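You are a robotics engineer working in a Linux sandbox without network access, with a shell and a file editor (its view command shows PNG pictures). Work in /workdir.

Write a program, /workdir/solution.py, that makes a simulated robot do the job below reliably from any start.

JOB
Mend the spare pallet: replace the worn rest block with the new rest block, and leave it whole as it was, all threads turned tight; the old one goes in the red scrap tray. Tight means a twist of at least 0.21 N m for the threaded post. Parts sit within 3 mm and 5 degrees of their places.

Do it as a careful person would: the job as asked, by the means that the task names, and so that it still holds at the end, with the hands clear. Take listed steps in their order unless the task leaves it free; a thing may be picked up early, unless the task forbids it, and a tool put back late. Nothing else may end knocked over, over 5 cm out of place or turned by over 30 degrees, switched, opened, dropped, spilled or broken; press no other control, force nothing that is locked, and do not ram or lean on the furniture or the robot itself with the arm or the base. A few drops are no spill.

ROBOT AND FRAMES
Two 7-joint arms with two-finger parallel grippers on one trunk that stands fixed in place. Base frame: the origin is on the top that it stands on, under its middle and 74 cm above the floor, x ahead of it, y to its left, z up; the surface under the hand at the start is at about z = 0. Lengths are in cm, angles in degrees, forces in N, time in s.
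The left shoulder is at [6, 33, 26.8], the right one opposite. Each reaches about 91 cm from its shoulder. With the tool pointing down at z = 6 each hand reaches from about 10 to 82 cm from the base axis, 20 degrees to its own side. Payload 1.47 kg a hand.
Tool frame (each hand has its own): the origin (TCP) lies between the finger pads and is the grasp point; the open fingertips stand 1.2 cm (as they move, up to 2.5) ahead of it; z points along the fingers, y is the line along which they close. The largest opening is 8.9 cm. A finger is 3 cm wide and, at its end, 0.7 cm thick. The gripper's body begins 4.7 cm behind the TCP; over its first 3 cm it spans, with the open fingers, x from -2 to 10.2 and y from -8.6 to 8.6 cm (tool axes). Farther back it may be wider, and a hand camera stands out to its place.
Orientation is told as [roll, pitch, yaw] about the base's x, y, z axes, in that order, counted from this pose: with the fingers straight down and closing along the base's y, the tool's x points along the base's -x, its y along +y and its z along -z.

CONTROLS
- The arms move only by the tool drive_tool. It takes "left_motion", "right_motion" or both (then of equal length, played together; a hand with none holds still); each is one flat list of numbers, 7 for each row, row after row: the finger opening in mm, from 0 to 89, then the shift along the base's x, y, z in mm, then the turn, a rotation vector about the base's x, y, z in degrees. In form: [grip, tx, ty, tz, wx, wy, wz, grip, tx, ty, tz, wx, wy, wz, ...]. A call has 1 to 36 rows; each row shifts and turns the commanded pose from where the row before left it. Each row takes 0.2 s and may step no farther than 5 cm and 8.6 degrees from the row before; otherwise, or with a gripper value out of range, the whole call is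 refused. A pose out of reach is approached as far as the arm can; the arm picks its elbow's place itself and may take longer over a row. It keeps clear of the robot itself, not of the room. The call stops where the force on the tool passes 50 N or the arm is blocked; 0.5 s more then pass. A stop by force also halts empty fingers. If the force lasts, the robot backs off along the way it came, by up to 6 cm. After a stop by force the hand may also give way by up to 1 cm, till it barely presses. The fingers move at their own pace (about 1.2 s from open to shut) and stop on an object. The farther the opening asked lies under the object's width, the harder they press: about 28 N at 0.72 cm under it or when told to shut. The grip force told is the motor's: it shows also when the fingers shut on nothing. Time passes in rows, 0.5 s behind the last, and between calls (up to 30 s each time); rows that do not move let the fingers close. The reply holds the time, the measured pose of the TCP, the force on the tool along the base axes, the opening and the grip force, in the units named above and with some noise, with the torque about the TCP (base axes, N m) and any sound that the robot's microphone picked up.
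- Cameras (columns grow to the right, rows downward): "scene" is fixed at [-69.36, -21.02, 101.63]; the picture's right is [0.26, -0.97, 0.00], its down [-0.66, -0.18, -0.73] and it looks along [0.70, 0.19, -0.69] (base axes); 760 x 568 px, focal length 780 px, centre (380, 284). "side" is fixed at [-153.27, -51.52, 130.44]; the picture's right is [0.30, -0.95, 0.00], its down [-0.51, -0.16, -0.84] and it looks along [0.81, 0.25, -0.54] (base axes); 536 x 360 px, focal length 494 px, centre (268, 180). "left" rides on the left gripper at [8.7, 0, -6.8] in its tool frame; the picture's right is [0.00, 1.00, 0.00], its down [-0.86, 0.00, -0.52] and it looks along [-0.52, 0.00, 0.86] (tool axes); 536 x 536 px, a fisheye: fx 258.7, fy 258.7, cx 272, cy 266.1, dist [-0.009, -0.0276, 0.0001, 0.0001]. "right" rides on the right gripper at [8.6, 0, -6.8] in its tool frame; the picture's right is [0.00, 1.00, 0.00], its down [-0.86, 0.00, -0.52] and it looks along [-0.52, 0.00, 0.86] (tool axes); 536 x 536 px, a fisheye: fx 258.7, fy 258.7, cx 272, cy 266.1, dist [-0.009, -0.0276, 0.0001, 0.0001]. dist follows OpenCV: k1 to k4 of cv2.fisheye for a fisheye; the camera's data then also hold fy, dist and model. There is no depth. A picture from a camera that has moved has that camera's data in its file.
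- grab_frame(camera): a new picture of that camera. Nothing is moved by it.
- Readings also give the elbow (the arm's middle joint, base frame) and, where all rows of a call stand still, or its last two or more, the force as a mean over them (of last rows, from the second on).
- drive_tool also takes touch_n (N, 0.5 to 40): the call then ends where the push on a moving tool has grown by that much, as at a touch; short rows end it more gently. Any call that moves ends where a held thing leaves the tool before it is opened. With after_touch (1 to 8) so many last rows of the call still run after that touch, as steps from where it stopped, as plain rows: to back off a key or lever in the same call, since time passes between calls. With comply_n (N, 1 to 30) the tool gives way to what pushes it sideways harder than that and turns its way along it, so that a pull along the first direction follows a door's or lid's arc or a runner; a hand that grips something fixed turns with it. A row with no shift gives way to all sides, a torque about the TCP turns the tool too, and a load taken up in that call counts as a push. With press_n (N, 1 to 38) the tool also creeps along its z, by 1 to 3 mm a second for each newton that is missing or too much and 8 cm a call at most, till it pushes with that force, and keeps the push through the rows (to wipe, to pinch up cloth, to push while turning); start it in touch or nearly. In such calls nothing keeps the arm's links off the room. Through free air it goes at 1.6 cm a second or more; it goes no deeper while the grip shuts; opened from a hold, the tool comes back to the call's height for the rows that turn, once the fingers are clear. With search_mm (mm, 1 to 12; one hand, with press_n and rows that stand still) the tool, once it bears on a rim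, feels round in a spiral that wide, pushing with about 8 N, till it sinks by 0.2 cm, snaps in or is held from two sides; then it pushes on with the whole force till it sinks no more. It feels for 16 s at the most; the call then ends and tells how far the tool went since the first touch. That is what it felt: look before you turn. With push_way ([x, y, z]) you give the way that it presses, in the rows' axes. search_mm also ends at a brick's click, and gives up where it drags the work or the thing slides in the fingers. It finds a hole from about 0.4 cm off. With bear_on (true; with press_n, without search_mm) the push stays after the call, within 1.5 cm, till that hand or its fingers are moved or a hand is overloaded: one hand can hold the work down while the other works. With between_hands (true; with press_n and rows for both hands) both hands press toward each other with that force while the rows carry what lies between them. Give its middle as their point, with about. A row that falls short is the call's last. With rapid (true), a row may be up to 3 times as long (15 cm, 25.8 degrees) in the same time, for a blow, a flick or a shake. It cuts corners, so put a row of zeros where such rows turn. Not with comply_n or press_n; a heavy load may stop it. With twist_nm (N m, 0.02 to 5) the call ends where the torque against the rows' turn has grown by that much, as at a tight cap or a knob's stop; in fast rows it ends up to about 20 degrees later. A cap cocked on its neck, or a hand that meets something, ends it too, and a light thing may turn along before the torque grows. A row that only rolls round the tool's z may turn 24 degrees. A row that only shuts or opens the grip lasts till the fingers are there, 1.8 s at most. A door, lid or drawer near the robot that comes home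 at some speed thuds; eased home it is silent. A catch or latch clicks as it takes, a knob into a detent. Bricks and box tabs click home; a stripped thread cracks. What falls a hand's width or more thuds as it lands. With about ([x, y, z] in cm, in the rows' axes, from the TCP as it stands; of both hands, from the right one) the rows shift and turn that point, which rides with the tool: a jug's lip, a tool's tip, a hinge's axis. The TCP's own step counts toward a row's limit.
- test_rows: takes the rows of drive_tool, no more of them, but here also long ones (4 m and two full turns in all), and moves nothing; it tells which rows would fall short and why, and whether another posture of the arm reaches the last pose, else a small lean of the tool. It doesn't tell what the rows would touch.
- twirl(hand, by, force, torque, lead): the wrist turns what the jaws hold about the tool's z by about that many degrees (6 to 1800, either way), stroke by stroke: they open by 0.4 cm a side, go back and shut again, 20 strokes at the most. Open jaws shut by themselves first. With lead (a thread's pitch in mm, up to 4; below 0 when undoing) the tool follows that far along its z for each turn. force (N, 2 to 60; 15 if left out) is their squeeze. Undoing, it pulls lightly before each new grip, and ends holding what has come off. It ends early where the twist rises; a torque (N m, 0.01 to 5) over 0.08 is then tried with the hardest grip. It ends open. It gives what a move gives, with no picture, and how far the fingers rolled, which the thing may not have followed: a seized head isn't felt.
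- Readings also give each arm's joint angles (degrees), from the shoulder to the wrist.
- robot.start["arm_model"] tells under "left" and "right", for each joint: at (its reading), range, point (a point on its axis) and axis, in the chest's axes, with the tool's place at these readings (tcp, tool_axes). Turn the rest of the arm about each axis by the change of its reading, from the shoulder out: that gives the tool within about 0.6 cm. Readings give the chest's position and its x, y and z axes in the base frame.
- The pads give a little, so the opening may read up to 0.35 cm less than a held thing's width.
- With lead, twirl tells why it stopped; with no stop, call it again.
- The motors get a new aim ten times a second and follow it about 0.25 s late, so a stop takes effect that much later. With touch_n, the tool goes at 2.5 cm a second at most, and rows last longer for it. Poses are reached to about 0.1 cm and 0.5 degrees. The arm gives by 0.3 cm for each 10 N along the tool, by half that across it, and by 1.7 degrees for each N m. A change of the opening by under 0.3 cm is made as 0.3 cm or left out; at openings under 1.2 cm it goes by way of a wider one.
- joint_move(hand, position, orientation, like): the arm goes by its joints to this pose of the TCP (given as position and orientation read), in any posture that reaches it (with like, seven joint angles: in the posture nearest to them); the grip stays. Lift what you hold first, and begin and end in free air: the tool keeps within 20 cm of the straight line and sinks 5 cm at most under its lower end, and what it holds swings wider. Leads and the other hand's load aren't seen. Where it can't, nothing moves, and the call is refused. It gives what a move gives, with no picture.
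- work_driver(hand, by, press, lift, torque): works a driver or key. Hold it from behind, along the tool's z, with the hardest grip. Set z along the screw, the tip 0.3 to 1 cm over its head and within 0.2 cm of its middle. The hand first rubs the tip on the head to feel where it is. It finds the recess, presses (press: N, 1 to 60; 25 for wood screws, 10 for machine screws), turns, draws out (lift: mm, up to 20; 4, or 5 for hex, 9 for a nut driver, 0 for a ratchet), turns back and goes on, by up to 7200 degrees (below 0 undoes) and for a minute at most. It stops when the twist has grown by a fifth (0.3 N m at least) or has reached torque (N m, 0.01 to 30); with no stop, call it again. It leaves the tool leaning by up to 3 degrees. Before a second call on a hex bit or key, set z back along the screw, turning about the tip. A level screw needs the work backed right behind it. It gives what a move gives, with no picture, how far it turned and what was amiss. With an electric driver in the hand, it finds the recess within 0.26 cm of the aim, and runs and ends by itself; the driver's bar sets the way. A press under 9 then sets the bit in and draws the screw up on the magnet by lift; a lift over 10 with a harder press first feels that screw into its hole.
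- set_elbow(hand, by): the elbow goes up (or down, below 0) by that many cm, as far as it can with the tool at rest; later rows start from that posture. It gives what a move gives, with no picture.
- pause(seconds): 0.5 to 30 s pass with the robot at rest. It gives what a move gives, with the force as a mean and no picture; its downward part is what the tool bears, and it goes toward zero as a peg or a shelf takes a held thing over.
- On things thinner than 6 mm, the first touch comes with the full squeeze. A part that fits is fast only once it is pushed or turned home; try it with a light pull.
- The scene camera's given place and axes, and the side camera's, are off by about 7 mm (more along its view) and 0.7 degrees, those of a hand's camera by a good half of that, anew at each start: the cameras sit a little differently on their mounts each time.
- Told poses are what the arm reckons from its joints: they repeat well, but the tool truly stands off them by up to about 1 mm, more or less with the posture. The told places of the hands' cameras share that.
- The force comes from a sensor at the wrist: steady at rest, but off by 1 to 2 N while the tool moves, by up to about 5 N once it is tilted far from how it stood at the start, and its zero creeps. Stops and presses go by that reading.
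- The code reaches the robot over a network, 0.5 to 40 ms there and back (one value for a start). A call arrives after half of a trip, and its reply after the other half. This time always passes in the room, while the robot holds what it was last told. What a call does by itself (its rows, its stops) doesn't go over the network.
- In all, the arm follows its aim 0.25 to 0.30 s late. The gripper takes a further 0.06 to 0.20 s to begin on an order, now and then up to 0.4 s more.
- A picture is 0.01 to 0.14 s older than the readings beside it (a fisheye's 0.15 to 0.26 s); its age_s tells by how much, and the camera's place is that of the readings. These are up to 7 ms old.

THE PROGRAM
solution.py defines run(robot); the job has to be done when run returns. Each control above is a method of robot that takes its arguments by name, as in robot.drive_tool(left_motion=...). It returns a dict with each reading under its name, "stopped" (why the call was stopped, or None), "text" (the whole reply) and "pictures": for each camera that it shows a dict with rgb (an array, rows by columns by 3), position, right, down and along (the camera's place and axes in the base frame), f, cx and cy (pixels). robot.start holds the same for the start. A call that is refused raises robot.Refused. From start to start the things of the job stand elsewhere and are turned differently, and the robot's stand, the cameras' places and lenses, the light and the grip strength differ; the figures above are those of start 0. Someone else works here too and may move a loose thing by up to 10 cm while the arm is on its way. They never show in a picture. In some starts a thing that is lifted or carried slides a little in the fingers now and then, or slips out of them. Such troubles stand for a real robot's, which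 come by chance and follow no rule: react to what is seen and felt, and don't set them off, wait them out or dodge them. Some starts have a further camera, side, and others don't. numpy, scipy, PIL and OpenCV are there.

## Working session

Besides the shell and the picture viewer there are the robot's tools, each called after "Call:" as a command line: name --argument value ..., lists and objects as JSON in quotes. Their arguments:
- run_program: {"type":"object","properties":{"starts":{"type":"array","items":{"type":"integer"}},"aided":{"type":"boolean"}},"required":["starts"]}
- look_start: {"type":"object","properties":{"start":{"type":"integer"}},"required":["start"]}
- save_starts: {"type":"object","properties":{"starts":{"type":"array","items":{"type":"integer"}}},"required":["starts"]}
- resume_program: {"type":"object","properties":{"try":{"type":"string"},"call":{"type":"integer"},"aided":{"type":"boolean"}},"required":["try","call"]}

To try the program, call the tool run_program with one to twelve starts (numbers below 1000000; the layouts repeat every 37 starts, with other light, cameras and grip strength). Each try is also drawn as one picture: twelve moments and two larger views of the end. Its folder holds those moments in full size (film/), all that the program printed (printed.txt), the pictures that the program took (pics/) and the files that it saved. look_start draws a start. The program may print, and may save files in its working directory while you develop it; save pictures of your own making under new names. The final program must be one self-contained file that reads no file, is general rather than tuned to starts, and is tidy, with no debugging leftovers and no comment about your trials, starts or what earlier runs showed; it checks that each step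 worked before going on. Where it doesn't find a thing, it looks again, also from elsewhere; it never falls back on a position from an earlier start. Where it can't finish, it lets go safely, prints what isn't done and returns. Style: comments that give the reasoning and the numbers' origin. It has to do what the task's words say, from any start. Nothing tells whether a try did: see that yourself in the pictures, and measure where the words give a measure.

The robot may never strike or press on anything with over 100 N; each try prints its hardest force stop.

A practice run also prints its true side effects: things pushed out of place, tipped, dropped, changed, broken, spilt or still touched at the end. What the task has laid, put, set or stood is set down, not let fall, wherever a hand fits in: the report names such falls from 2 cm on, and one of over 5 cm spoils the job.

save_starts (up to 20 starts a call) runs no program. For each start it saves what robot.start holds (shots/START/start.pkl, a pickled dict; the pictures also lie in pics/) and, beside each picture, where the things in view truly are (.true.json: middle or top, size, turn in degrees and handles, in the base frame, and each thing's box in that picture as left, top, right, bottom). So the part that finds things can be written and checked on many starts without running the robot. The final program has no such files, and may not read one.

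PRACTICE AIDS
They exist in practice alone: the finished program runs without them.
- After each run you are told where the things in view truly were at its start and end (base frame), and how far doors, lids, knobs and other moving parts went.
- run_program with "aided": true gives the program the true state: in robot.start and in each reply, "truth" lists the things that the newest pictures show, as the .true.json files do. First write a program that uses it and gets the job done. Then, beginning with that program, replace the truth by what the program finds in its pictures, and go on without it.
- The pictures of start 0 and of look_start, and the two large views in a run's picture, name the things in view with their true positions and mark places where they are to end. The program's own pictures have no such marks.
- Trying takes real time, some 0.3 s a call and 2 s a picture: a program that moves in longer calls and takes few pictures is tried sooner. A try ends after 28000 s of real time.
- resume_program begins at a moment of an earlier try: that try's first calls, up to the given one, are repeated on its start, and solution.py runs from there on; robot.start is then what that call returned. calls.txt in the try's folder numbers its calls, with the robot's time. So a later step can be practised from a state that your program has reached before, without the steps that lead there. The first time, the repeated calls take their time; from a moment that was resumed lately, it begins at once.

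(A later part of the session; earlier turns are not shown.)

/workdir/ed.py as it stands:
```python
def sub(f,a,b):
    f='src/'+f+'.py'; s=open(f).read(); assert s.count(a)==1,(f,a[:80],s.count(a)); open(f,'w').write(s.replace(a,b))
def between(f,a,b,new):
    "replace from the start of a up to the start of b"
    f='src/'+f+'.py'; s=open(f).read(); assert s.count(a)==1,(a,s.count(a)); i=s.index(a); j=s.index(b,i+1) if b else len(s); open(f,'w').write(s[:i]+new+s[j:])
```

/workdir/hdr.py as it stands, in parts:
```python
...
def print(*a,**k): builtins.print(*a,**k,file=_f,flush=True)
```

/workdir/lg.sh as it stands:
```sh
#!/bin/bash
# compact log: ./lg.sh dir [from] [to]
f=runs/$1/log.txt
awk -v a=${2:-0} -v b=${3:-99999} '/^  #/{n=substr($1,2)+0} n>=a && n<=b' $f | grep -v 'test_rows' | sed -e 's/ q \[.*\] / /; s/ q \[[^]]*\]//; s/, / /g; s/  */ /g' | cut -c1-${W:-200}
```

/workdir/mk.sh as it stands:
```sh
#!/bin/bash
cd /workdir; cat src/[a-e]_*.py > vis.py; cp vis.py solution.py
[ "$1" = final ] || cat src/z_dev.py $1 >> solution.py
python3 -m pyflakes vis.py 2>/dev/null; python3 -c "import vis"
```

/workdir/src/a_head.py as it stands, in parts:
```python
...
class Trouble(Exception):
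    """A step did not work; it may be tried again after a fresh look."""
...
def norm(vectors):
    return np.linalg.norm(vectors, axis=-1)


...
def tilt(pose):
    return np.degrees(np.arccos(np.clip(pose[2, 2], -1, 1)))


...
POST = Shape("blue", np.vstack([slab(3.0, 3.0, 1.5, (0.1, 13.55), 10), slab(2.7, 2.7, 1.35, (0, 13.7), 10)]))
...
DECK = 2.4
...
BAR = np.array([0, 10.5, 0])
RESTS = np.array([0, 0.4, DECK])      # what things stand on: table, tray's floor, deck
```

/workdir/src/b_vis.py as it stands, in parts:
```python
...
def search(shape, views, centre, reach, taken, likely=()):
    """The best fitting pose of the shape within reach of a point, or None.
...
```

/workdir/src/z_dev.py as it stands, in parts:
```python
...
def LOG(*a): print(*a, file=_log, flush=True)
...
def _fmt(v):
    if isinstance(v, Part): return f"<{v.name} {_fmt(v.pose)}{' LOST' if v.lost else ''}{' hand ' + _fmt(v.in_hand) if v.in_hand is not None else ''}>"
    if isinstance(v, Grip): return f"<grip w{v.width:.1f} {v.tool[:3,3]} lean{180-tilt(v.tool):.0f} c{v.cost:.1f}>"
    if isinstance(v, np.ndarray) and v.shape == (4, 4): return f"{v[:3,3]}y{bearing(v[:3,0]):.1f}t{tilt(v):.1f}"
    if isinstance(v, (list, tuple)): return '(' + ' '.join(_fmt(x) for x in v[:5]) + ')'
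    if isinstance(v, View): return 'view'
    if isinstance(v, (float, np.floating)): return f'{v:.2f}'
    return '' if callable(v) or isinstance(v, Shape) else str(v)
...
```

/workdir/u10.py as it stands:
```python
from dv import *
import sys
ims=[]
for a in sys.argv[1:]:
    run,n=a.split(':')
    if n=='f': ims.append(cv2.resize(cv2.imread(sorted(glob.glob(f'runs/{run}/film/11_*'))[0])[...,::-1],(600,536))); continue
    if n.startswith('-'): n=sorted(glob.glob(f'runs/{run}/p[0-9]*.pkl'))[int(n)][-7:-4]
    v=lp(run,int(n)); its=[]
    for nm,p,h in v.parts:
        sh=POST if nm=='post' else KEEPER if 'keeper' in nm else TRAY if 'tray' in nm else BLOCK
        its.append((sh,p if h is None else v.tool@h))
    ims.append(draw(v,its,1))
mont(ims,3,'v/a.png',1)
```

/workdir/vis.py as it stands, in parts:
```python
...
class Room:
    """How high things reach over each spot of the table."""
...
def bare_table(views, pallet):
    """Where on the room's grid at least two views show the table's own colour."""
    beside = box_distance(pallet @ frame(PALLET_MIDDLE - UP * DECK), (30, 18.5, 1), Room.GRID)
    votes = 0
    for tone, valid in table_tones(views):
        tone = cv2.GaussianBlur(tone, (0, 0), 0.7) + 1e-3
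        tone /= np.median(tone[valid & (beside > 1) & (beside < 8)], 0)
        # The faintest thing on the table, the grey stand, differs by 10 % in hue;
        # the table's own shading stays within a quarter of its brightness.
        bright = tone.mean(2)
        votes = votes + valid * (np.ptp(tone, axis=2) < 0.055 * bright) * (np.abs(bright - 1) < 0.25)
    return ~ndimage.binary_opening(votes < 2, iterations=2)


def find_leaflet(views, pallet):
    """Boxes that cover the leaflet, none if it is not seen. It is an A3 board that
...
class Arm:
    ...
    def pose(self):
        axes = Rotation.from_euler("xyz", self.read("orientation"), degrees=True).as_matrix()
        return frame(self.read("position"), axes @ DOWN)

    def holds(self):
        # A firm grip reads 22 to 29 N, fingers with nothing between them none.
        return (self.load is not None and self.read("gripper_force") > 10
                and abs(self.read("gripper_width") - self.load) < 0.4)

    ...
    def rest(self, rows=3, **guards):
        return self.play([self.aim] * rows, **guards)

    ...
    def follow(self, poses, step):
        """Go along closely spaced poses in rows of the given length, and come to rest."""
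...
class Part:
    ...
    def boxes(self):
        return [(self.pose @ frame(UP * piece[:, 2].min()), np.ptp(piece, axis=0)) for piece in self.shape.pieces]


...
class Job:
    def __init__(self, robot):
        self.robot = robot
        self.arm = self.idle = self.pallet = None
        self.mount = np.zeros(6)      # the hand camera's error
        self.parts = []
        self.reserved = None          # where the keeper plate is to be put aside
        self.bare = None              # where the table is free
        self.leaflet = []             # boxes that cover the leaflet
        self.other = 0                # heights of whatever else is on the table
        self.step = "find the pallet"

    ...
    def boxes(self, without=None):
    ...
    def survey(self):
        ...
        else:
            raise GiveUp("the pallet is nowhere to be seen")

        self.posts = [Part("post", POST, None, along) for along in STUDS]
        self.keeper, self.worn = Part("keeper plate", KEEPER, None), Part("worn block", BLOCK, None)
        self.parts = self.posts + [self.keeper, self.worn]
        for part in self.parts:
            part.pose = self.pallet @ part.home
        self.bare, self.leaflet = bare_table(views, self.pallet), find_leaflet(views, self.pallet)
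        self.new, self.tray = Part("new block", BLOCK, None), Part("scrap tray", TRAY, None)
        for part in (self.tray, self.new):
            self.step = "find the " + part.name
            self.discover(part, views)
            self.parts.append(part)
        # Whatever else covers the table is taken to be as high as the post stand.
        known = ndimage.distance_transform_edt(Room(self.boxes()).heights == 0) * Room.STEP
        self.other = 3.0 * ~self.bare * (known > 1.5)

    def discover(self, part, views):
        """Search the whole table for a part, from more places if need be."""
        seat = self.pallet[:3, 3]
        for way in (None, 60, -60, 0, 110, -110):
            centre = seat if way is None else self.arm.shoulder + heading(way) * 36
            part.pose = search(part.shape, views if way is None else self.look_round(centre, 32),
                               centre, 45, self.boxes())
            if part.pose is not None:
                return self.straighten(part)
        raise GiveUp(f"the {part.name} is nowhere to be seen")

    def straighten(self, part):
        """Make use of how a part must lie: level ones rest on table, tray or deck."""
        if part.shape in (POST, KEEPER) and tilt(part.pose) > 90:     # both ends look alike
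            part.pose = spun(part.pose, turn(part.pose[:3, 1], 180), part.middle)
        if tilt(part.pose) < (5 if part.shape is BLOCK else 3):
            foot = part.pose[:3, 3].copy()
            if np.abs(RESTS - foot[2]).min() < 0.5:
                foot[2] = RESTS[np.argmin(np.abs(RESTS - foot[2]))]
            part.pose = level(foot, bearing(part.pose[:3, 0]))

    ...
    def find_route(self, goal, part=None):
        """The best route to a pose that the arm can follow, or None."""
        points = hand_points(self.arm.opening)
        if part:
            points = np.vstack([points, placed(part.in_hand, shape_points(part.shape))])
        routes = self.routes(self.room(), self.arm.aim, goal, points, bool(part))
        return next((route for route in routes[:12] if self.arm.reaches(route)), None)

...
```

```bash
cd /workdir && cat > e6.py <<'E'
from ed import *
sub('a_head',"RESTS = np.array([0, 0.4, DECK])      # what things stand on: table, tray's floor, deck\n","RESTS = np.array([0, DECK])       # what things stand on\n")
sub('e_job',"if np.abs(RESTS - foot[2]).min() < 0.5:","if np.abs(RESTS - foot[2]).min() < 0.7:")
sub('e_job','level ones rest on table, tray or deck','level ones rest on table or deck')
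between('e_job','''        # Whatever else covers the table''','''    def discover(''','''        self.chart(views)

    def chart(self, views):
        """Note where the table is bare. What covers it besides the known things is
        taken to be as high as the post stand."""
        self.bare = self.bare | bare_table(views, self.pallet)
        known = ndimage.distance_transform_edt(Room(self.boxes()).heights == 0) * Room.STEP
        self.other = 3.0 * ~self.bare * (known > 1.5)

''')
sub('e_job','''        self.bare, self.leaflet = bare_table(views, self.pallet), find_leaflet(views, self.pallet)
''','''        self.leaflet = find_leaflet(views, self.pallet)
''')
sub('e_job','self.bare = None              # where','self.bare = False             # where')
sub('e_job','''                self.straighten(part)
                if part.shape is POST and tilt(part.pose) > 30:''','''                self.straighten(part)
                self.chart(views)
                if part.shape is POST and part.lying:''')
sub('c_room','''        tone /= np.median(tone[valid & (beside > 1) & (beside < 8)], 0)
''','''        table = valid & (beside > 1) & (beside < 8)
        if table.sum() < 200:
            continue
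        tone /= np.median(tone[table], 0)
''')
sub('c_room','''    votes = 0
    for tone''','''    votes = np.zeros(beside.shape)
    for tone''')
E
python3 e6.py; cat > x_drop.py <<'E'

_P=dict(zip(('take post','take the keeper','put the worn','put the new','put the keeper','screw post'),PROB))
def _travel(self, goal, part=None):
    if not hasattr(self,'_rng'):
        self._rng=np.random.default_rng(int(abs(self.robot.start['left_position'][0]*1000+self.new.pose[0,3]*100))+SEED); self._seen=set()
    key=next((k for k in _P if self.step.startswith(k)),None) if part else None
    if key is None or self.step in self._seen: return _travel0(self,goal,part)
    self._seen.add(self.step)
    if self._rng.random()>_P[key]: return _travel0(self,goal,part)
    share=self._rng.uniform(0.1,0.9); route=self.find_route(goal,part)
    if not route: return _travel0(self,goal,part)
    a=self.arm; o,l=a.opening,a.load; rows0=a.rows
    def rows(poses):
        r=rows0(poses)
        if norm((poses[-1]-end)[:3,3])<1e-6:
            for i in range(max(len(poses)-4,0),len(poses)): r[7*i]=(l+0.35)*10
        return r
    route=route[:max(int(len(route)*share),2)]; end=route[-1]
    a.load=None; a.rows=rows
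    try: a.follow(route,1.6)
    finally: del a.rows
    LOG('DROP',key,round(share,2),_fmt(a.pose@part.in_hand))
    a.rest(2); a.load=l
    if not a.holds(): raise Trouble('it slipped out of the fingers')
    _travel0(self,goal,part)
_travel0=Job.travel; Job.travel=_travel
E
cat > mkd.sh <<'E'
#!/bin/bash
(echo "SEED=$1; PROB=$2"; cat x_drop.py) > x_tmp.py; ./mk.sh x_tmp.py
E
chmod +x mkd.sh; ./mkd.sh 1 "(.5,.7,.7,.7,.7,.5)"
cat > sm.sh <<'E'
#!/bin/bash
# summary of drops and troubles
for d in runs/$1*; do echo "== $d"; grep -E '^(DROP|TROUBLE|< recover|TRUTH|> drag|Traceback|[A-Za-z]*Error)|left the tool' $d/log.txt | python3 -c "
import sys,re,numpy as np
for l in sys.stdin:
    l=re.sub(r' +',' ',l.strip()).replace(', ',' ')
    if l.startswith('TRUTH'):
        m=np.array(re.search(r'\[(.*?)\]',l).group(1).split(),float)
        T=re.findall(r'(\w+) ?\[([^\]]*)\](y\S+)',l[l.index(']')+1:])
        if T:
            t=min(T,key=lambda t:np.linalg.norm(np.array(t[1].split(),float)-m)); print('   truth',t[0],t[2],'err',np.round(m-np.array(t[1].split(),float),1))
    elif 'left the tool' in l: print(' NATURAL',l[:60])
    else: print(' '+l[:90].replace('= None',''))
" | uniq -c | sed 's/^ *1 //' | head -${N:-40}; done
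E
chmod +x sm.sh
```

```text
(no output)
```

Call:
run_program --starts '[24,25,26,27,28,29,30,31]' --aided true

```text
start 24: the program ran to its end; ended at 97 s after 88 calls; force stops 0; side effects: none; picture: runs/023_start24/film.png
truly, at the start (base frame, cm): new rest block middle [27.2, -51.3, 3.3], turned 23.0 degrees; keeper plate middle [27.0, -29.6, 4.1], turned -45.0 degrees; threaded post middle [22.8, -25.3, 11.5], turned -45.0 degrees; threaded post middle [31.3, -33.8, 11.5], turned -45.0 degrees; worn rest block middle [27.0, -29.6, 5.7], turned -45.0 degrees; red scrap tray top [59.4, -42.8, 0.4], turned -37.0 degrees; scrap tray middle [59.4, -42.8, 2.5], turned -37.0 degrees; leaflet middle [55.0, -0.3, 13.3], turned -51.0 degrees; spare pallet middle [30.7, -25.8, 3.0], turned -45.0 degrees; post stand middle [12.8, -10.4, 1.5], turned -28.0 degrees
truly, at the end (base frame, cm): new rest block middle [27.2, -51.3, 3.3], turned 23.0 degrees; keeper plate middle [27.0, -29.6, 4.1], turned -45.0 degrees; threaded post middle [22.8, -25.3, 11.5], turned -45.0 degrees; threaded post middle [31.3, -33.8, 11.5], turned -45.0 degrees; worn rest block middle [27.0, -29.6, 5.7], turned -45.0 degrees; red scrap tray top [59.4, -42.8, 0.4], turned -37.0 degrees; spare pallet middle [30.7, -25.8, 3.0], turned -45.0 degrees; post stand middle [12.8, -10.4, 1.5], turned -28.0 degrees; scrap tray middle [59.4, -42.8, 2.5], turned -37.0 degrees; leaflet middle [55.0, -0.3, 13.3], turned -51.0 degrees
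Not done: find the pallet, and all after it (the pallet is nowhere to be seen).

start 25: the program ran to its end; ended at 262 s after 169 calls; force stops 0; side effects: none; picture: runs/023_start25/film.png
truly, at the start (base frame, cm): new rest block middle [3.7, 14.0, 3.3], turned 16.0 degrees; keeper plate middle [27.0, 29.6, 4.1], turned -135.0 degrees; threaded post middle [31.3, 33.8, 11.5], turned -135.0 degrees; threaded post middle [22.8, 25.3, 11.5], turned -135.0 degrees; worn rest block middle [27.0, 29.6, 5.7], turned -135.0 degrees; red scrap tray top [18.2, 0.6, 0.4], turned -131.0 degrees; post stand middle [42.4, 48.8, 1.5], turned -101.0 degrees; spare pallet middle [30.7, 25.8, 3.0], turned -135.0 degrees
truly, at the end (base frame, cm): new rest block middle [3.7, 14.0, 3.3], turned 16.0 degrees; keeper plate middle [26.8, 39.6, 1.2], turned -140.0 degrees; threaded post middle [49.7, 37.2, 6.9], turned -48.0 degrees; threaded post middle [38.9, 9.3, 6.9], turned -86.0 degrees; worn rest block middle [27.0, 29.5, 5.7], turned -135.0 degrees; red scrap tray top [18.2, 0.6, 0.4], turned -131.0 degrees; spare pallet middle [30.7, 25.8, 3.0], turned -135.0 degrees; post stand middle [42.4, 48.8, 1.5], turned -101.0 degrees
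Trouble to take post 1 off: the arm fell short.
Trouble to take the keeper plate off: it slipped out of the fingers.
Trouble to put the worn block in the tray: the hand could not get round it.
Trouble to put the worn block in the tray: the hand could not get round it.
Trouble to put the worn block in the tray: the hand could not get round it.
Trouble to put the worn block in the tray: the hand could not get round it.
Trouble to put the worn block in the tray: the hand could not get round it.
Trouble to put the worn block in the tray: the hand could not get round it.
Trouble to put the worn block in the tray: the hand could not get round it.
Not done: put the worn block in the tray, and all after it (the hand could not get round it).

start 26: the program ran to its end; ended at 312 s after 193 calls; force stops 0; side effects: none; picture: runs/023_start26/film.png
truly, at the start (base frame, cm): new rest block middle [9.3, 9.4, 3.3], turned 1.0 degrees; keeper plate middle [27.0, 29.6, 4.1], turned -135.0 degrees; threaded post middle [31.3, 33.8, 11.5], turned -135.0 degrees; threaded post middle [22.8, 25.3, 11.5], turned -135.0 degrees; worn rest block middle [27.0, 29.6, 5.7], turned -135.0 degrees; red scrap tray top [15.8, -5.8, 0.4], turned -160.0 degrees; post stand middle [49.3, 46.7, 1.5], turned -105.0 degrees; spare pallet middle [30.7, 25.8, 3.0], turned -135.0 degrees
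truly, at the end (base frame, cm): new rest block middle [9.3, 9.4, 3.3], turned 1.0 degrees; keeper plate middle [24.9, 48.6, 0.5], turned -120.0 degrees; threaded post middle [38.1, 55.5, 6.9], turned -27.0 degrees; threaded post middle [55.0, 33.3, 6.9], turned -87.0 degrees; worn rest block middle [27.0, 29.5, 5.7], turned -135.0 degrees; red scrap tray top [15.8, -5.8, 0.4], turned -160.0 degrees; spare pallet middle [30.7, 25.8, 3.0], turned -135.0 degrees; post stand middle [49.3, 46.7, 1.5], turned -105.0 degrees
Trouble to take post 2 off: it does not touch down.
Trouble to put the worn block in the tray: the hand could not get round it.
Trouble to put the worn block in the tray: the hand could not get round it.
Trouble to put the worn block in the tray: the hand could not get round it.
Trouble to put the worn block in the tray: the hand could not get round it.
Trouble to put the worn block in the tray: the hand could not get round it.
Trouble to put the worn block in the tray: the hand could not get round it.
Trouble to put the worn block in the tray: the hand could not get round it.
Not done: put the worn block in the tray, and all after it (the hand could not get round it).

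start 27: the program ran to its end; ended at 187 s after 148 calls; force stops 0; side effects: none; picture: runs/023_start27/film.png
truly, at the start (base frame, cm): new rest block middle [37.7, -54.5, 3.3], turned -160.0 degrees; keeper plate middle [27.0, -29.6, 4.1], turned -45.0 degrees; threaded post middle [22.8, -25.3, 11.5], turned -45.0 degrees; threaded post middle [31.3, -33.8, 11.5], turned -45.0 degrees; worn rest block middle [27.0, -29.6, 5.7], turned -45.0 degrees; red scrap tray top [54.6, -49.9, 0.4], turned -39.0 degrees; leaflet middle [43.9, -5.0, 13.3], turned -44.0 degrees; scrap tray middle [54.6, -49.9, 2.5], turned -39.0 degrees; spare pallet middle [30.7, -25.8, 3.0], turned -45.0 degrees; post stand middle [7.3, -12.5, 1.5], turned -55.0 degrees
truly, at the end (base frame, cm): new rest block middle [37.7, -54.5, 3.3], turned -160.0 degrees; keeper plate middle [27.0, -29.5, 4.1], turned -45.0 degrees; threaded post middle [19.0, -4.6, 6.9], turned 10.0 degrees; threaded post middle [31.3, -33.8, 11.5], turned -45.0 degrees; worn rest block middle [27.0, -29.5, 5.7], turned -45.0 degrees; red scrap tray top [54.6, -49.9, 0.4], turned -39.0 degrees; post stand middle [7.3, -12.5, 1.5], turned -55.0 degrees; leaflet middle [43.9, -5.0, 13.3], turned -44.0 degrees; spare pallet middle [30.7, -25.8, 3.0], turned -45.0 degrees
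Trouble to take post 1 off: it is not where it was.
Trouble to take post 2 off: the hand could not get round it.
Trouble to take post 2 off: the hand could not get round it.
Trouble to take post 2 off: the hand could not get round it.
Trouble to take post 2 off: the hand could not get round it.
Trouble to take post 2 off: the hand could not get round it.
Trouble to take post 2 off: the hand could not get round it.
Trouble to take post 2 off: the hand could not get round it.
Not done: take post 2 off, and all after it (the hand could not get round it).

start 28: the program ran to its end; ended at 303 s after 178 calls; force stops 0; side effects: none; picture: runs/023_start28/film.png
truly, at the start (base frame, cm): new rest block middle [35.4, -50.7, 3.3], turned 42.0 degrees; keeper plate middle [27.0, -29.6, 4.1], turned -45.0 degrees; threaded post middle [22.8, -25.3, 11.5], turned -45.0 degrees; threaded post middle [31.3, -33.8, 11.5], turned -45.0 degrees; worn rest block middle [27.0, -29.6, 5.7], turned -45.0 degrees; red scrap tray top [52.1, -45.2, 0.4], turned -46.0 degrees; leaflet middle [58.7, -7.2, 13.3], turned -30.0 degrees; spare pallet middle [30.7, -25.8, 3.0], turned -45.0 degrees; scrap tray middle [52.1, -45.2, 2.5], turned -46.0 degrees
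truly, at the end (base frame, cm): new rest block middle [35.4, -50.7, 3.3], turned 42.0 degrees; keeper plate middle [23.1, -49.3, 0.5], turned -90.0 degrees; threaded post middle [20.1, -3.6, 6.9], turned 55.0 degrees; threaded post middle [47.7, -21.4, 6.9], turned -42.0 degrees; worn rest block middle [27.0, -29.5, 5.7], turned -45.0 degrees; red scrap tray top [52.1, -45.2, 0.4], turned -46.0 degrees; spare pallet middle [30.7, -25.8, 3.0], turned -45.0 degrees; scrap tray middle [52.1, -45.2, 2.5], turned -46.0 degrees
Trouble to take post 1 off: it slipped out of the fingers.
Trouble to put the worn block in the tray: the hand could not get round it.
Trouble to put the worn block in the tray: the hand could not get round it.
Trouble to put the worn block in the tray: the hand could not get round it.
Trouble to put the worn block in the tray: the hand could not get round it.
Trouble to put the worn block in the tray: the hand could not get round it.
Trouble to put the worn block in the tray: the hand could not get round it.
Trouble to put the worn block in the tray: the hand could not get round it.
Not done: put the worn block in the tray, and all after it (the hand could not get round it).

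start 29: the program ran to its end; ended at 329 s after 230 calls; force stops 0; side effects: none; picture: runs/023_start29/film.png
truly, at the start (base frame, cm): new rest block middle [5.6, 14.9, 3.3], turned -106.0 degrees; keeper plate middle [27.0, 22.5, 4.1], turned -135.0 degrees; threaded post middle [31.3, 26.7, 11.5], turned -135.0 degrees; threaded post middle [22.8, 18.2, 11.5], turned -135.0 degrees; worn rest block middle [27.0, 22.5, 5.7], turned -135.0 degrees; red scrap tray top [15.1, -7.4, 0.4], turned -103.0 degrees; post stand middle [53.1, 32.0, 1.5], turned -117.0 degrees; leaflet middle [50.0, -2.8, 13.3], turned -135.0 degrees
truly, at the end (base frame, cm): new rest block middle [5.5, 15.0, 3.3], turned -109.0 degrees; keeper plate middle [27.0, 22.5, 4.1], turned -135.0 degrees; threaded post middle [42.0, 41.5, 6.9], turned -60.0 degrees; threaded post middle [10.4, 11.7, 1.5], turned -27.0 degrees; worn rest block middle [27.0, 22.5, 5.7], turned -135.0 degrees; red scrap tray top [14.8, -8.0, 0.4], turned -104.0 degrees; scrap tray middle [14.8, -8.0, 2.5], turned -104.0 degrees; spare pallet middle [30.7, 18.8, 3.0], turned -135.0 degrees; leaflet middle [50.0, -2.8, 13.3], turned -135.0 degrees
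Trouble to take post 2 off: it slipped out of the fingers.
Trouble to take post 2 off: the hand could not get round it.
Trouble to take post 2 off: the hand could not get round it.
Trouble to take post 2 off: the hand could not get round it.
Trouble to take post 2 off: the arm finds no way there.
Trouble to take post 2 off: the arm finds no way there.
Trouble to take post 2 off: the arm finds no way there.
Not done: take post 2 off, and all after it (the arm finds no way there).

start 30: the program ran to its end; ended at 425 s after 247 calls; force stops 0; side effects: none; picture: runs/023_start30/film.png
truly, at the start (base frame, cm): new rest block middle [29.5, -48.6, 3.3], turned -11.0 degrees; keeper plate middle [27.0, -29.6, 4.1], turned -45.0 degrees; threaded post middle [22.8, -25.3, 11.5], turned -45.0 degrees; threaded post middle [31.3, -33.8, 11.5], turned -45.0 degrees; worn rest block middle [27.0, -29.6, 5.7], turned -45.0 degrees; red scrap tray top [51.0, -48.6, 0.4], turned -75.0 degrees; leaflet middle [52.1, -1.7, 13.3], turned -43.0 degrees; spare pallet middle [30.7, -25.8, 3.0], turned -45.0 degrees; scrap tray middle [51.0, -48.6, 2.5], turned -75.0 degrees
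truly, at the end (base frame, cm): new rest block middle [29.5, -48.6, 3.3], turned -11.0 degrees; keeper plate middle [39.2, -17.9, 1.2], turned -45.0 degrees; threaded post middle [17.1, -6.7, 6.9], turned 0.0 degrees; threaded post middle [55.0, -27.5, 6.9], turned -60.0 degrees; worn rest block middle [27.0, -29.6, 5.7], turned -45.0 degrees; red scrap tray top [51.0, -48.6, 0.4], turned -75.0 degrees; leaflet middle [52.1, -1.7, 13.3], turned -43.0 degrees; spare pallet middle [30.7, -25.8, 3.0], turned -45.0 degrees; scrap tray middle [51.0, -48.6, 2.5], turned -75.0 degrees; post stand middle [7.2, -18.3, 1.5], turned -61.0 degrees
Trouble to take the keeper plate off: it slipped out of the fingers.
Trouble to take the keeper plate off: the hand could not get round it.
Trouble to take the keeper plate off: the hand could not get round it.
Trouble to take the keeper plate off: the hand could not get round it.
Trouble to take the keeper plate off: the hand could not get round it.
Trouble to take the keeper plate off: the hand could not get round it.
Trouble to take the keeper plate off: the hand could not get round it.
Not done: take the keeper plate off, and all after it (the hand could not get round it).

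start 31: the program ran to its end; ended at 250 s after 193 calls; force stops 0; side effects: none; picture: runs/023_start31/film.png
truly, at the start (base frame, cm): new rest block middle [9.8, 9.7, 3.3], turned 164.0 degrees; keeper plate middle [23.5, 26.0, 4.1], turned -135.0 degrees; threaded post middle [27.7, 30.3, 11.5], turned -135.0 degrees; threaded post middle [19.2, 21.8, 11.5], turned -135.0 degrees; worn rest block middle [23.5, 26.0, 5.7], turned -135.0 degrees; red scrap tray top [15.7, -6.4, 0.4], turned -148.0 degrees; post stand middle [32.7, 49.0, 1.5], turned -126.0 degrees
truly, at the end (base frame, cm): new rest block middle [9.8, 9.7, 3.3], turned 164.0 degrees; keeper plate middle [23.5, 26.0, 4.1], turned -135.0 degrees; threaded post middle [-7.6, 13.6, 1.5], turned 45.0 degrees; threaded post middle [19.2, 21.8, 11.5], turned -135.0 degrees; worn rest block middle [23.5, 26.0, 5.7], turned -135.0 degrees; red scrap tray top [15.7, -6.4, 0.4], turned -148.0 degrees; post stand middle [33.0, 49.2, 1.5], turned -128.0 degrees; spare pallet middle [27.2, 22.3, 3.0], turned -135.0 degrees
Trouble to take post 1 off: the arm fell short.
Trouble to take post 1 off: it is nowhere to be seen.
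Trouble to take post 1 off: it is nowhere to be seen.
Trouble to take post 1 off: it is nowhere to be seen.
Trouble to take post 1 off: it is nowhere to be seen.
Trouble to take post 1 off: it is nowhere to be seen.
Trouble to take post 1 off: it is nowhere to be seen.
Not done: take post 1 off, and all after it (it is nowhere to be seen).
```

```bash
cd /workdir && N=14 ./sm.sh 023 | grep -v 'could not get round'; W=170 ./lg.sh 023_start24 | grep -v picture | head -24
```

```text
== runs/023_start24
== runs/023_start25
 DROP take post 0.3 [35.11 34.58 7.23]y-153.3t0.3
      2  TROUBLE the arm fell short
   truth thre y-48.0t0 err [-0.1 -0.2 -0.1]
 < recover <post [49.64 37.01 0. ]y0.0t0.0>  cpu1.6
 DROP take the keeper 0.64 [26.69 40.47 4.6 ]y-139.2t0.3
 TROUBLE it slipped out of the fingers
   truth keep y-140.0t16 err [-0.1 -0.2 -0.7]
 < recover <keeper plate [26.71 39.4 0. ]y-140.5t0.0>  cpu1.9
== runs/023_start26
 DROP take post 0.84 [49.42 26.9 3.98]y171.6t0.1
      2  TROUBLE it does not touch down
   truth thre y-32.0t90 err [-0.1 -0.1 -0.1]
 < recover <post [47.19 20.44 1.47]y-121.5t90.3>  cpu1.9
== runs/023_start27
 DROP take post 0.87 [20.87 -7.58 3.2 ]y-109.2t0.2
 TROUBLE it is not where it was
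   truth thre y8.0t90 err [0.  0.1 0. ]
 < recover <post [18.23 0.05 1.55]y-82.4t90.4>  cpu1.6
== runs/023_start28
 DROP take post 0.51 [ 24.26 -15.05 4.99]y-82.5t0.1
 TROUBLE it slipped out of the fingers
   truth thre y25.0t0 err [ 0.1  0.1 -0.1]
 < recover <post [ 24.08 -17.54 2.4 ]y0.0t0.0>  cpu1.3
 DROP take post 0.8 [ 47.44 -26.77 3.95]y-157.5t0.1
== runs/023_start29
 DROP take post 0.47 [29.8 6.42 6.82]y174.1t0.1
 TROUBLE it slipped out of the fingers
   truth thre y-107.0t108 err [-0.   0.1 -0.1]
 < recover <post [19.65 16.33 5.23]y-133.1t106.6>  cpu1.4
 > drag <post [19.65 16.33 5.23]y-133.1t106.6>
   truth thre y-106.0t107 err [ 0.   0.2 -0.1]
 < recover <post [19.2 16.41 5.18]y-133.2t106.3>  cpu1.2
 > drag <post [19.2 16.41 5.18]y-133.2t106.3>
   truth thre y-28.0t90 err [-0.1  0.1 -0.1]
 < recover <post [13.54 20.18 1.4 ]y61.8t89.9>  cpu1.1
 > drag <post [13.54 20.18 1.4 ]y61.8t89.9>
== runs/023_start30
 DROP take the keeper 0.6 [ 37.01 -20.68 8.21]y-45.2t0.3
 TROUBLE it slipped out of the fingers
   truth keep y-45.0t27 err [ 0.   0.1 -0.1]
 < recover <keeper plate [ 38.87 -18.19 1.14]y134.9t25.2>  cpu1.4
 > drag <keeper plate [ 38.87 -18.19 1.14]y134.9t25.2>
   truth keep y-45.0t16 err [-0.  0.  0.]
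 < recover <keeper plate [ 39.11 -17.96 0.74]y135.0t13.9>  cpu2.1
 > drag <keeper plate [ 39.11 -17.96 0.74]y135.0t13.9>
   truth keep y-45.0t16 err [-0.  0.  0.]
 < recover <keeper plate [ 39.07 -17.99 0.74]y135.2t13.9>  cpu1.9
 > drag <keeper plate [ 39.07 -17.99 0.74]y135.2t13.9>
== runs/023_start31
 DROP take post 0.5 [29.54 34.67 6.75]y-124.0t0.1
      2  TROUBLE the arm fell short
      6  TROUBLE it is nowhere to be seen
> survey
 #1 t0.9 n1 [31.84 -3.72 38.63] [0.0 0.0 0.0] F [0.0 -0.01 0.01] T 0.0 w 8.9 0.0 
 #2 t3.1 n8 [19.21 14.21 38.62] [0.0 0.0 0.1] F [-0.45 0.61 -0.05] T 0.0 w 8.9 0.1 
 #3 t12.3 n19 touch_n=8 [28.92 33.06 38.66] [0.0 0.2 54.8] F [0.1 0.0 0.2] T 0.01 w 8.9 0.1 
 #4 t13.3 n2 [38.69 -51.07 36.0] [0.0 0.0 0.0] F [0.1 -0.4 -0.1] T 0.0 w 8.9 0.1 
 #5 t14.0 n1 [38.7 -51.06 35.99] [0.0 0.0 0.0] F [0.13 -0.31 0.02] T 0.01 w 8.9 0.0 
 #7 t16.8 n11 [28.05 -29.41 28.93] [0.1 0.0 69.3] F [-0.26 0.29 0.13] T 0.0 w 8.9 0.0 
 #10 t19.4 n10 [28.08 -29.41 28.94] [0.2 -0.1 129.4] F [0.2 -0.08 0.12] T 0.0 w 8.9 0.1 
 #13 t22.1 n10 [28.07 -29.37 28.93] [0.0 -0.2 -171.0] F [0.05 -0.25 0.25] T 0.0 w 8.9 0.1 
 #16 t24.7 n10 [28.12 -29.33 28.99] [-0.1 0.2 -110.9] F [0.17 -0.12 0.29] T 0.0 w 8.9 0.0 
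 #19 t27.4 n10 [28.12 -29.38 28.98] [0.0 0.2 -50.7] F [0.14 -0.21 0.36] T 0.0 w 8.9 0.0 
 #21 t28.8 n2 [28.09 -29.4 35.98] [0.1 0.2 -50.8] F [0.0 -0.1 0.5] T 0.0 w 8.9 0.1 
 #22 t29.9 n3 [28.09 -29.39 35.97] [0.0 0.2 -50.8] F [0.15 -0.16 0.39] T 0.0 w 8.9 0.1 
 #23 t31.9 n4 touch_n=8 [28.43 -33.05 36.03] [-0.1 0.1 -60.1] F [-0.1 0.0 0.6] T 0.0 w 8.9 0.0 
 #24 t32.6 n1 [28.93 33.04 38.66] [0.0 0.2 54.7] F [0.08 0.03 0.07] T 0.0 w 8.9 0.1 
 #25 t33.4 n1 [28.93 33.04 38.66] [0.0 0.2 54.7] F [0.07 0.03 0.11] T 0.0 w 8.9 0.0 
 #27 t35.6 n8 [25.84 16.24 36.02] [-0.1 -0.2 30.0] F [-0.27 -0.23 0.14] T -0.01 w 8.9 0.1 
 #30 t39.4 n16 [25.91 16.26 36.02] [-0.1 -0.2 140.0] F [0.03 0.11 0.17] T 0.0 w 8.9 0.1 
 #33 t43.3 n16 [25.87 16.28 36.01] [0.0 0.0 -109.9] F [0.09 0.18 0.05] T 0.0 w 8.9 0.1 
 #35 t44.1 n1 [25.88 16.28 36.0] [0.0 0.0 -109.9] F [0.1 0.2 0.01] T 0.0 w 8.9 0.0 
 #36 t45.2 n3 [23.61 18.2 35.98] [0.0 0.0 -109.9] F [-0.24 0.33 -0.03] T 0.0 w 8.9 0.0 
 #37 t52.2 n14 touch_n=8 [28.97 33.05 35.96] [-0.3 -0.2 -70.0] F [0.0 0.0 0.1] T 0.01 w 8.9 0.1 
 #38 t52.9 n1 [28.4 -33.0 36.0] [-0.1 0.1 -60.0] F [-0.03 -0.23 0.22] T 0.0 w 8.9 0.1 
 #39 t53.7 n1 [28.4 -33.0 36.0] [-0.1 0.1 -60.0] F [-0.05 -0.25 0.24] T 0.0 w 8.9 0.0 
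```

```bash
cd /workdir && ls runs/023_start24/p*.pkl | head -8 | tr '\n' ' '; python3 u10.py $(ls runs/023_start24/p0*.pkl | head -5 | sed 's/runs.//; s/.p0*\([0-9]*\).pkl/:\1/') 023_start24:f
```

```text
runs/023_start24/p008.pkl runs/023_start24/p011.pkl runs/023_start24/p014.pkl runs/023_start24/p017.pkl runs/023_start24/p020.pkl runs/023_start24/p028.pkl runs/023_start24/p031.pkl runs/023_start24/p034.pkl 
```

View /workdir/v/a.png

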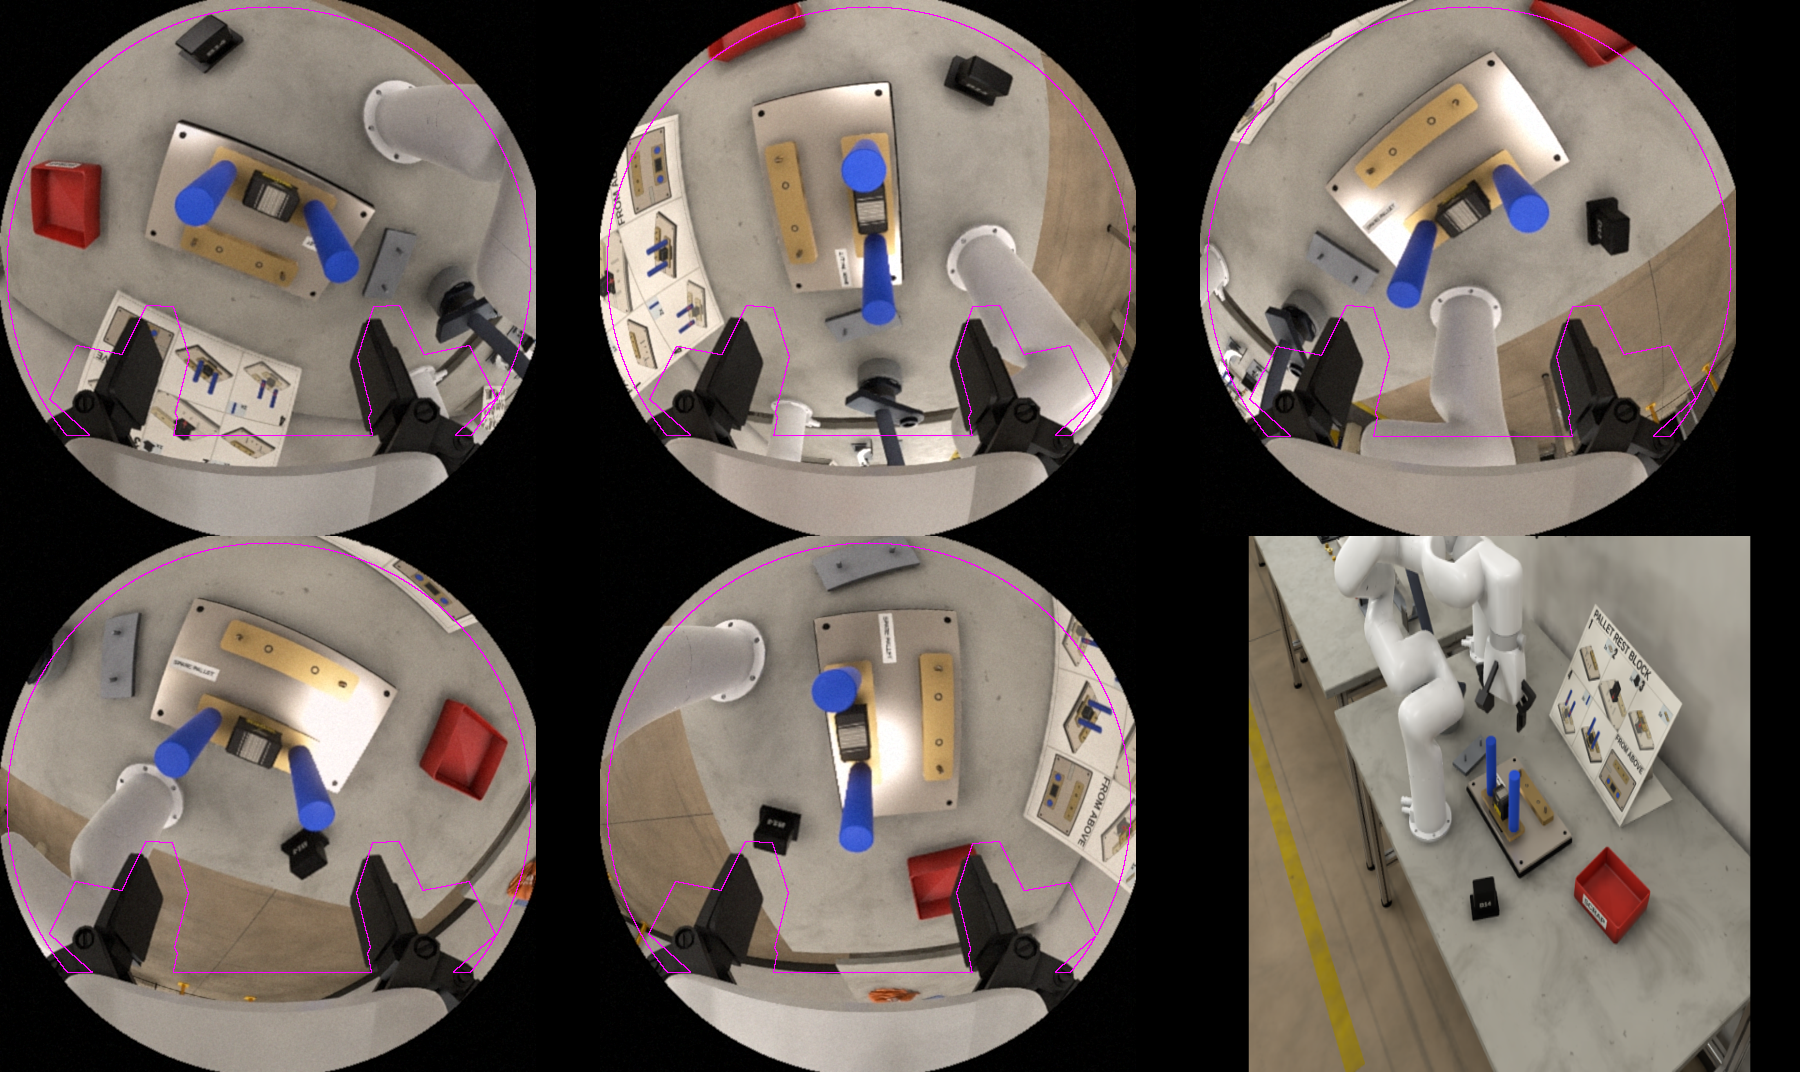

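```bash
cd /workdir && ls && wc -l src/*.py && cat mk.sh mkd.sh && cat src/a_head.py
```

```text
M.pkl
cam.py
corr2.npy
crop.py
dv.py
e1.py
e2.py
e3.py
e4.py
e5.py
e6.py
ed.py
hdr.py
lay.txt
layouts.py
lg.sh
lib0.py
lib1.py
mast.npy
mk.sh
mkd.sh
mkdrop.py
mont.py
pA.py
pal2.npy
pics
pl.sh
probe.py
probe_dis.py
runs
shots
showp.py
sm.sh
solution.py
src
src_021
start0
t1.py
t10.py
t11.py
t2.py
t3.py
t4.py
t5.py
t6.py
t7.py
t8.py
t9.py
tab.py
tq.py
u1.py
u10.py
u11.py
u12.py
u13.py
u2.py
u3.py
u4.py
u5.py
u6.py
u7.py
u8.py
u9.py
v
vis.py
x_drop.py
x_probe.py
x_tmp.py
  154 src/a_head.py
  358 src/b_vis.py
  117 src/c_room.py
  172 src/d_arm.py
  780 src/e_job.py
   63 src/z_dev.py
 1644 total
#!/bin/bash
cd /workdir; cat src/[a-e]_*.py > vis.py; cp vis.py solution.py
[ "$1" = final ] || cat src/z_dev.py $1 >> solution.py
python3 -m pyflakes vis.py 2>/dev/null; python3 -c "import vis"
#!/bin/bash
(echo "SEED=$1; PROB=$2"; cat x_drop.py) > x_tmp.py; ./mk.sh x_tmp.py
"""Mend the spare pallet: swap its worn rest block for the new one.

The leaflet gives the build: the block sits on two dowels, the keeper plate goes
over the block and two studs, and two posts screw onto the studs. So the arm on
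the pallet's side takes off posts and keeper, stands them on bare table, sets the
worn block down in the tray, and builds the pallet up again round the new block.

Everything is found in the pictures, anew before each grip and each fit. Lengths
are in cm, angles in degrees, forces in N; poses are 4 x 4 matrices in the base
frame. The sizes of the parts are measured ones.
"""
import itertools
from contextlib import suppress

import cv2
import numpy as np
from scipy import ndimage
from scipy.optimize import least_squares
from scipy.spatial.transform import Rotation

X, Y, UP = np.eye(3)


class Trouble(Exception):
    """A step did not work; it may be tried again after a fresh look."""


class GiveUp(Exception):
    """The job cannot be finished."""


# ---------------------------------------------------------------- geometry

def turn(axis, degrees):
    return cv2.Rodrigues(np.radians(np.asarray(axis, float) * degrees))[0]


def frame(position=(0, 0, 0), axes=None):
    pose = np.eye(4)
    pose[:3, 3] = position
    if axes is not None:
        pose[:3, :3] = axes
    return pose


def level(position, yaw):
    return frame(position, turn(UP, yaw))


def nudge(six):
    """The pose for a shift and a rotation vector."""
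    return frame(six[:3], turn(six[3:], 1))


def shifted(pose, by):
    return frame(by) @ pose


def spun(pose, rotation, about=None):
    """The pose turned about a point, by default its own origin."""
    about = pose[:3, 3] if about is None else about
    return frame(about, rotation) @ frame(-about) @ pose


def placed(pose, points):
    return np.asarray(points) @ pose[:3, :3].T + pose[:3, 3]


def inverse(pose):
    return frame(-pose[:3, 3] @ pose[:3, :3], pose[:3, :3].T)


def turn_between(first, second):
    return Rotation.from_matrix(second[:3, :3] @ first[:3, :3].T).as_rotvec(degrees=True)


def norm(vectors):
    return np.linalg.norm(vectors, axis=-1)


def unit(vectors):
    return vectors / (norm(vectors)[..., None] + 1e-12)


def wrap(degrees):
    return (degrees + 180) % 360 - 180


def bearing(vector):
    return np.degrees(np.arctan2(vector[1], vector[0]))


def heading(degrees):
    return turn(UP, degrees)[:, 0]


def tilt(pose):
    return np.degrees(np.arccos(np.clip(pose[2, 2], -1, 1)))


def gap(first, second):
    """The level distance between two poses."""
    return norm(first[:2, 3] - second[:2, 3])


def lattice(xs, ys, zs):
    return np.stack(np.meshgrid(xs, ys, zs, indexing="ij"), -1)


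def square(centre, reach, step, heights):
    offsets = np.arange(-reach, reach + step / 2, step)
    return lattice(centre[0] + offsets, centre[1] + offsets, heights)


def slab(length, width, corner, heights, facets=1):
    """Vertices of an upright prism whose corners are cut off in so many facets."""
    angles = np.radians(np.linspace(0, 90, facets + 1))
    quarter = [length / 2 - corner, width / 2 - corner] + corner * np.c_[np.cos(angles), np.sin(angles)]
    return np.array([(x * sx, y * sy, z) for x, y in quarter
                     for sx in (1, -1) for sy in (1, -1) for z in heights])


# ---------------------------------------------------------------- the things

class Shape:
    """A thing as convex pieces of one colour. Its origin is the middle of its
    underside, its x runs along its length; all are alike after half a turn."""

    def __init__(self, colour, *pieces):
        self.colour, self.pieces = colour, pieces
        self.vertices = np.vstack(pieces)
        self.size = np.ptp(self.vertices, axis=0)
        self.middle = UP * self.size[2] / 2
        self.core = np.vstack([
            piece.mean(0) + lattice(*[(-0.3, 0, 0.3)] * 3).reshape(-1, 3) * np.ptp(piece, axis=0)
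            for piece in pieces])


POST = Shape("blue", np.vstack([slab(3.0, 3.0, 1.5, (0.1, 13.55), 10), slab(2.7, 2.7, 1.35, (0, 13.7), 10)]))
KEEPER = Shape("brass", slab(16.0, 5.4, 0.7, (0, 1.0), 3))
BLOCK = Shape("black", slab(7.2, 5.2, 0.35, (0, 1.2)),
              np.vstack([slab(5.4, 3.4, 0.35, (1.2, 6.25)), slab(4.7, 2.7, 0, (6.6,))]))
TRAY = Shape("red", slab(15.0, 13.0, 1.0, (0, 5.0), 3))

# The pallet's frame is the block's seat on the deck, with x through both studs
# and y toward the brass bar. The four black holes in the deck's corners show
# where it is even when it is stripped.
DECK = 2.4
PALLET_MIDDLE = np.array([0, 5.25, 0])
HOLES = PALLET_MIDDLE + np.array([(x, y, 0) for x in (-13.2, 13.2) for y in (-7.45, 7.45)])
HOLE_RADIUS = 0.5
STUDS = (-6.0, 6.0)
BAR = np.array([0, 10.5, 0])
RESTS = np.array([0, DECK])       # what things stand on
```

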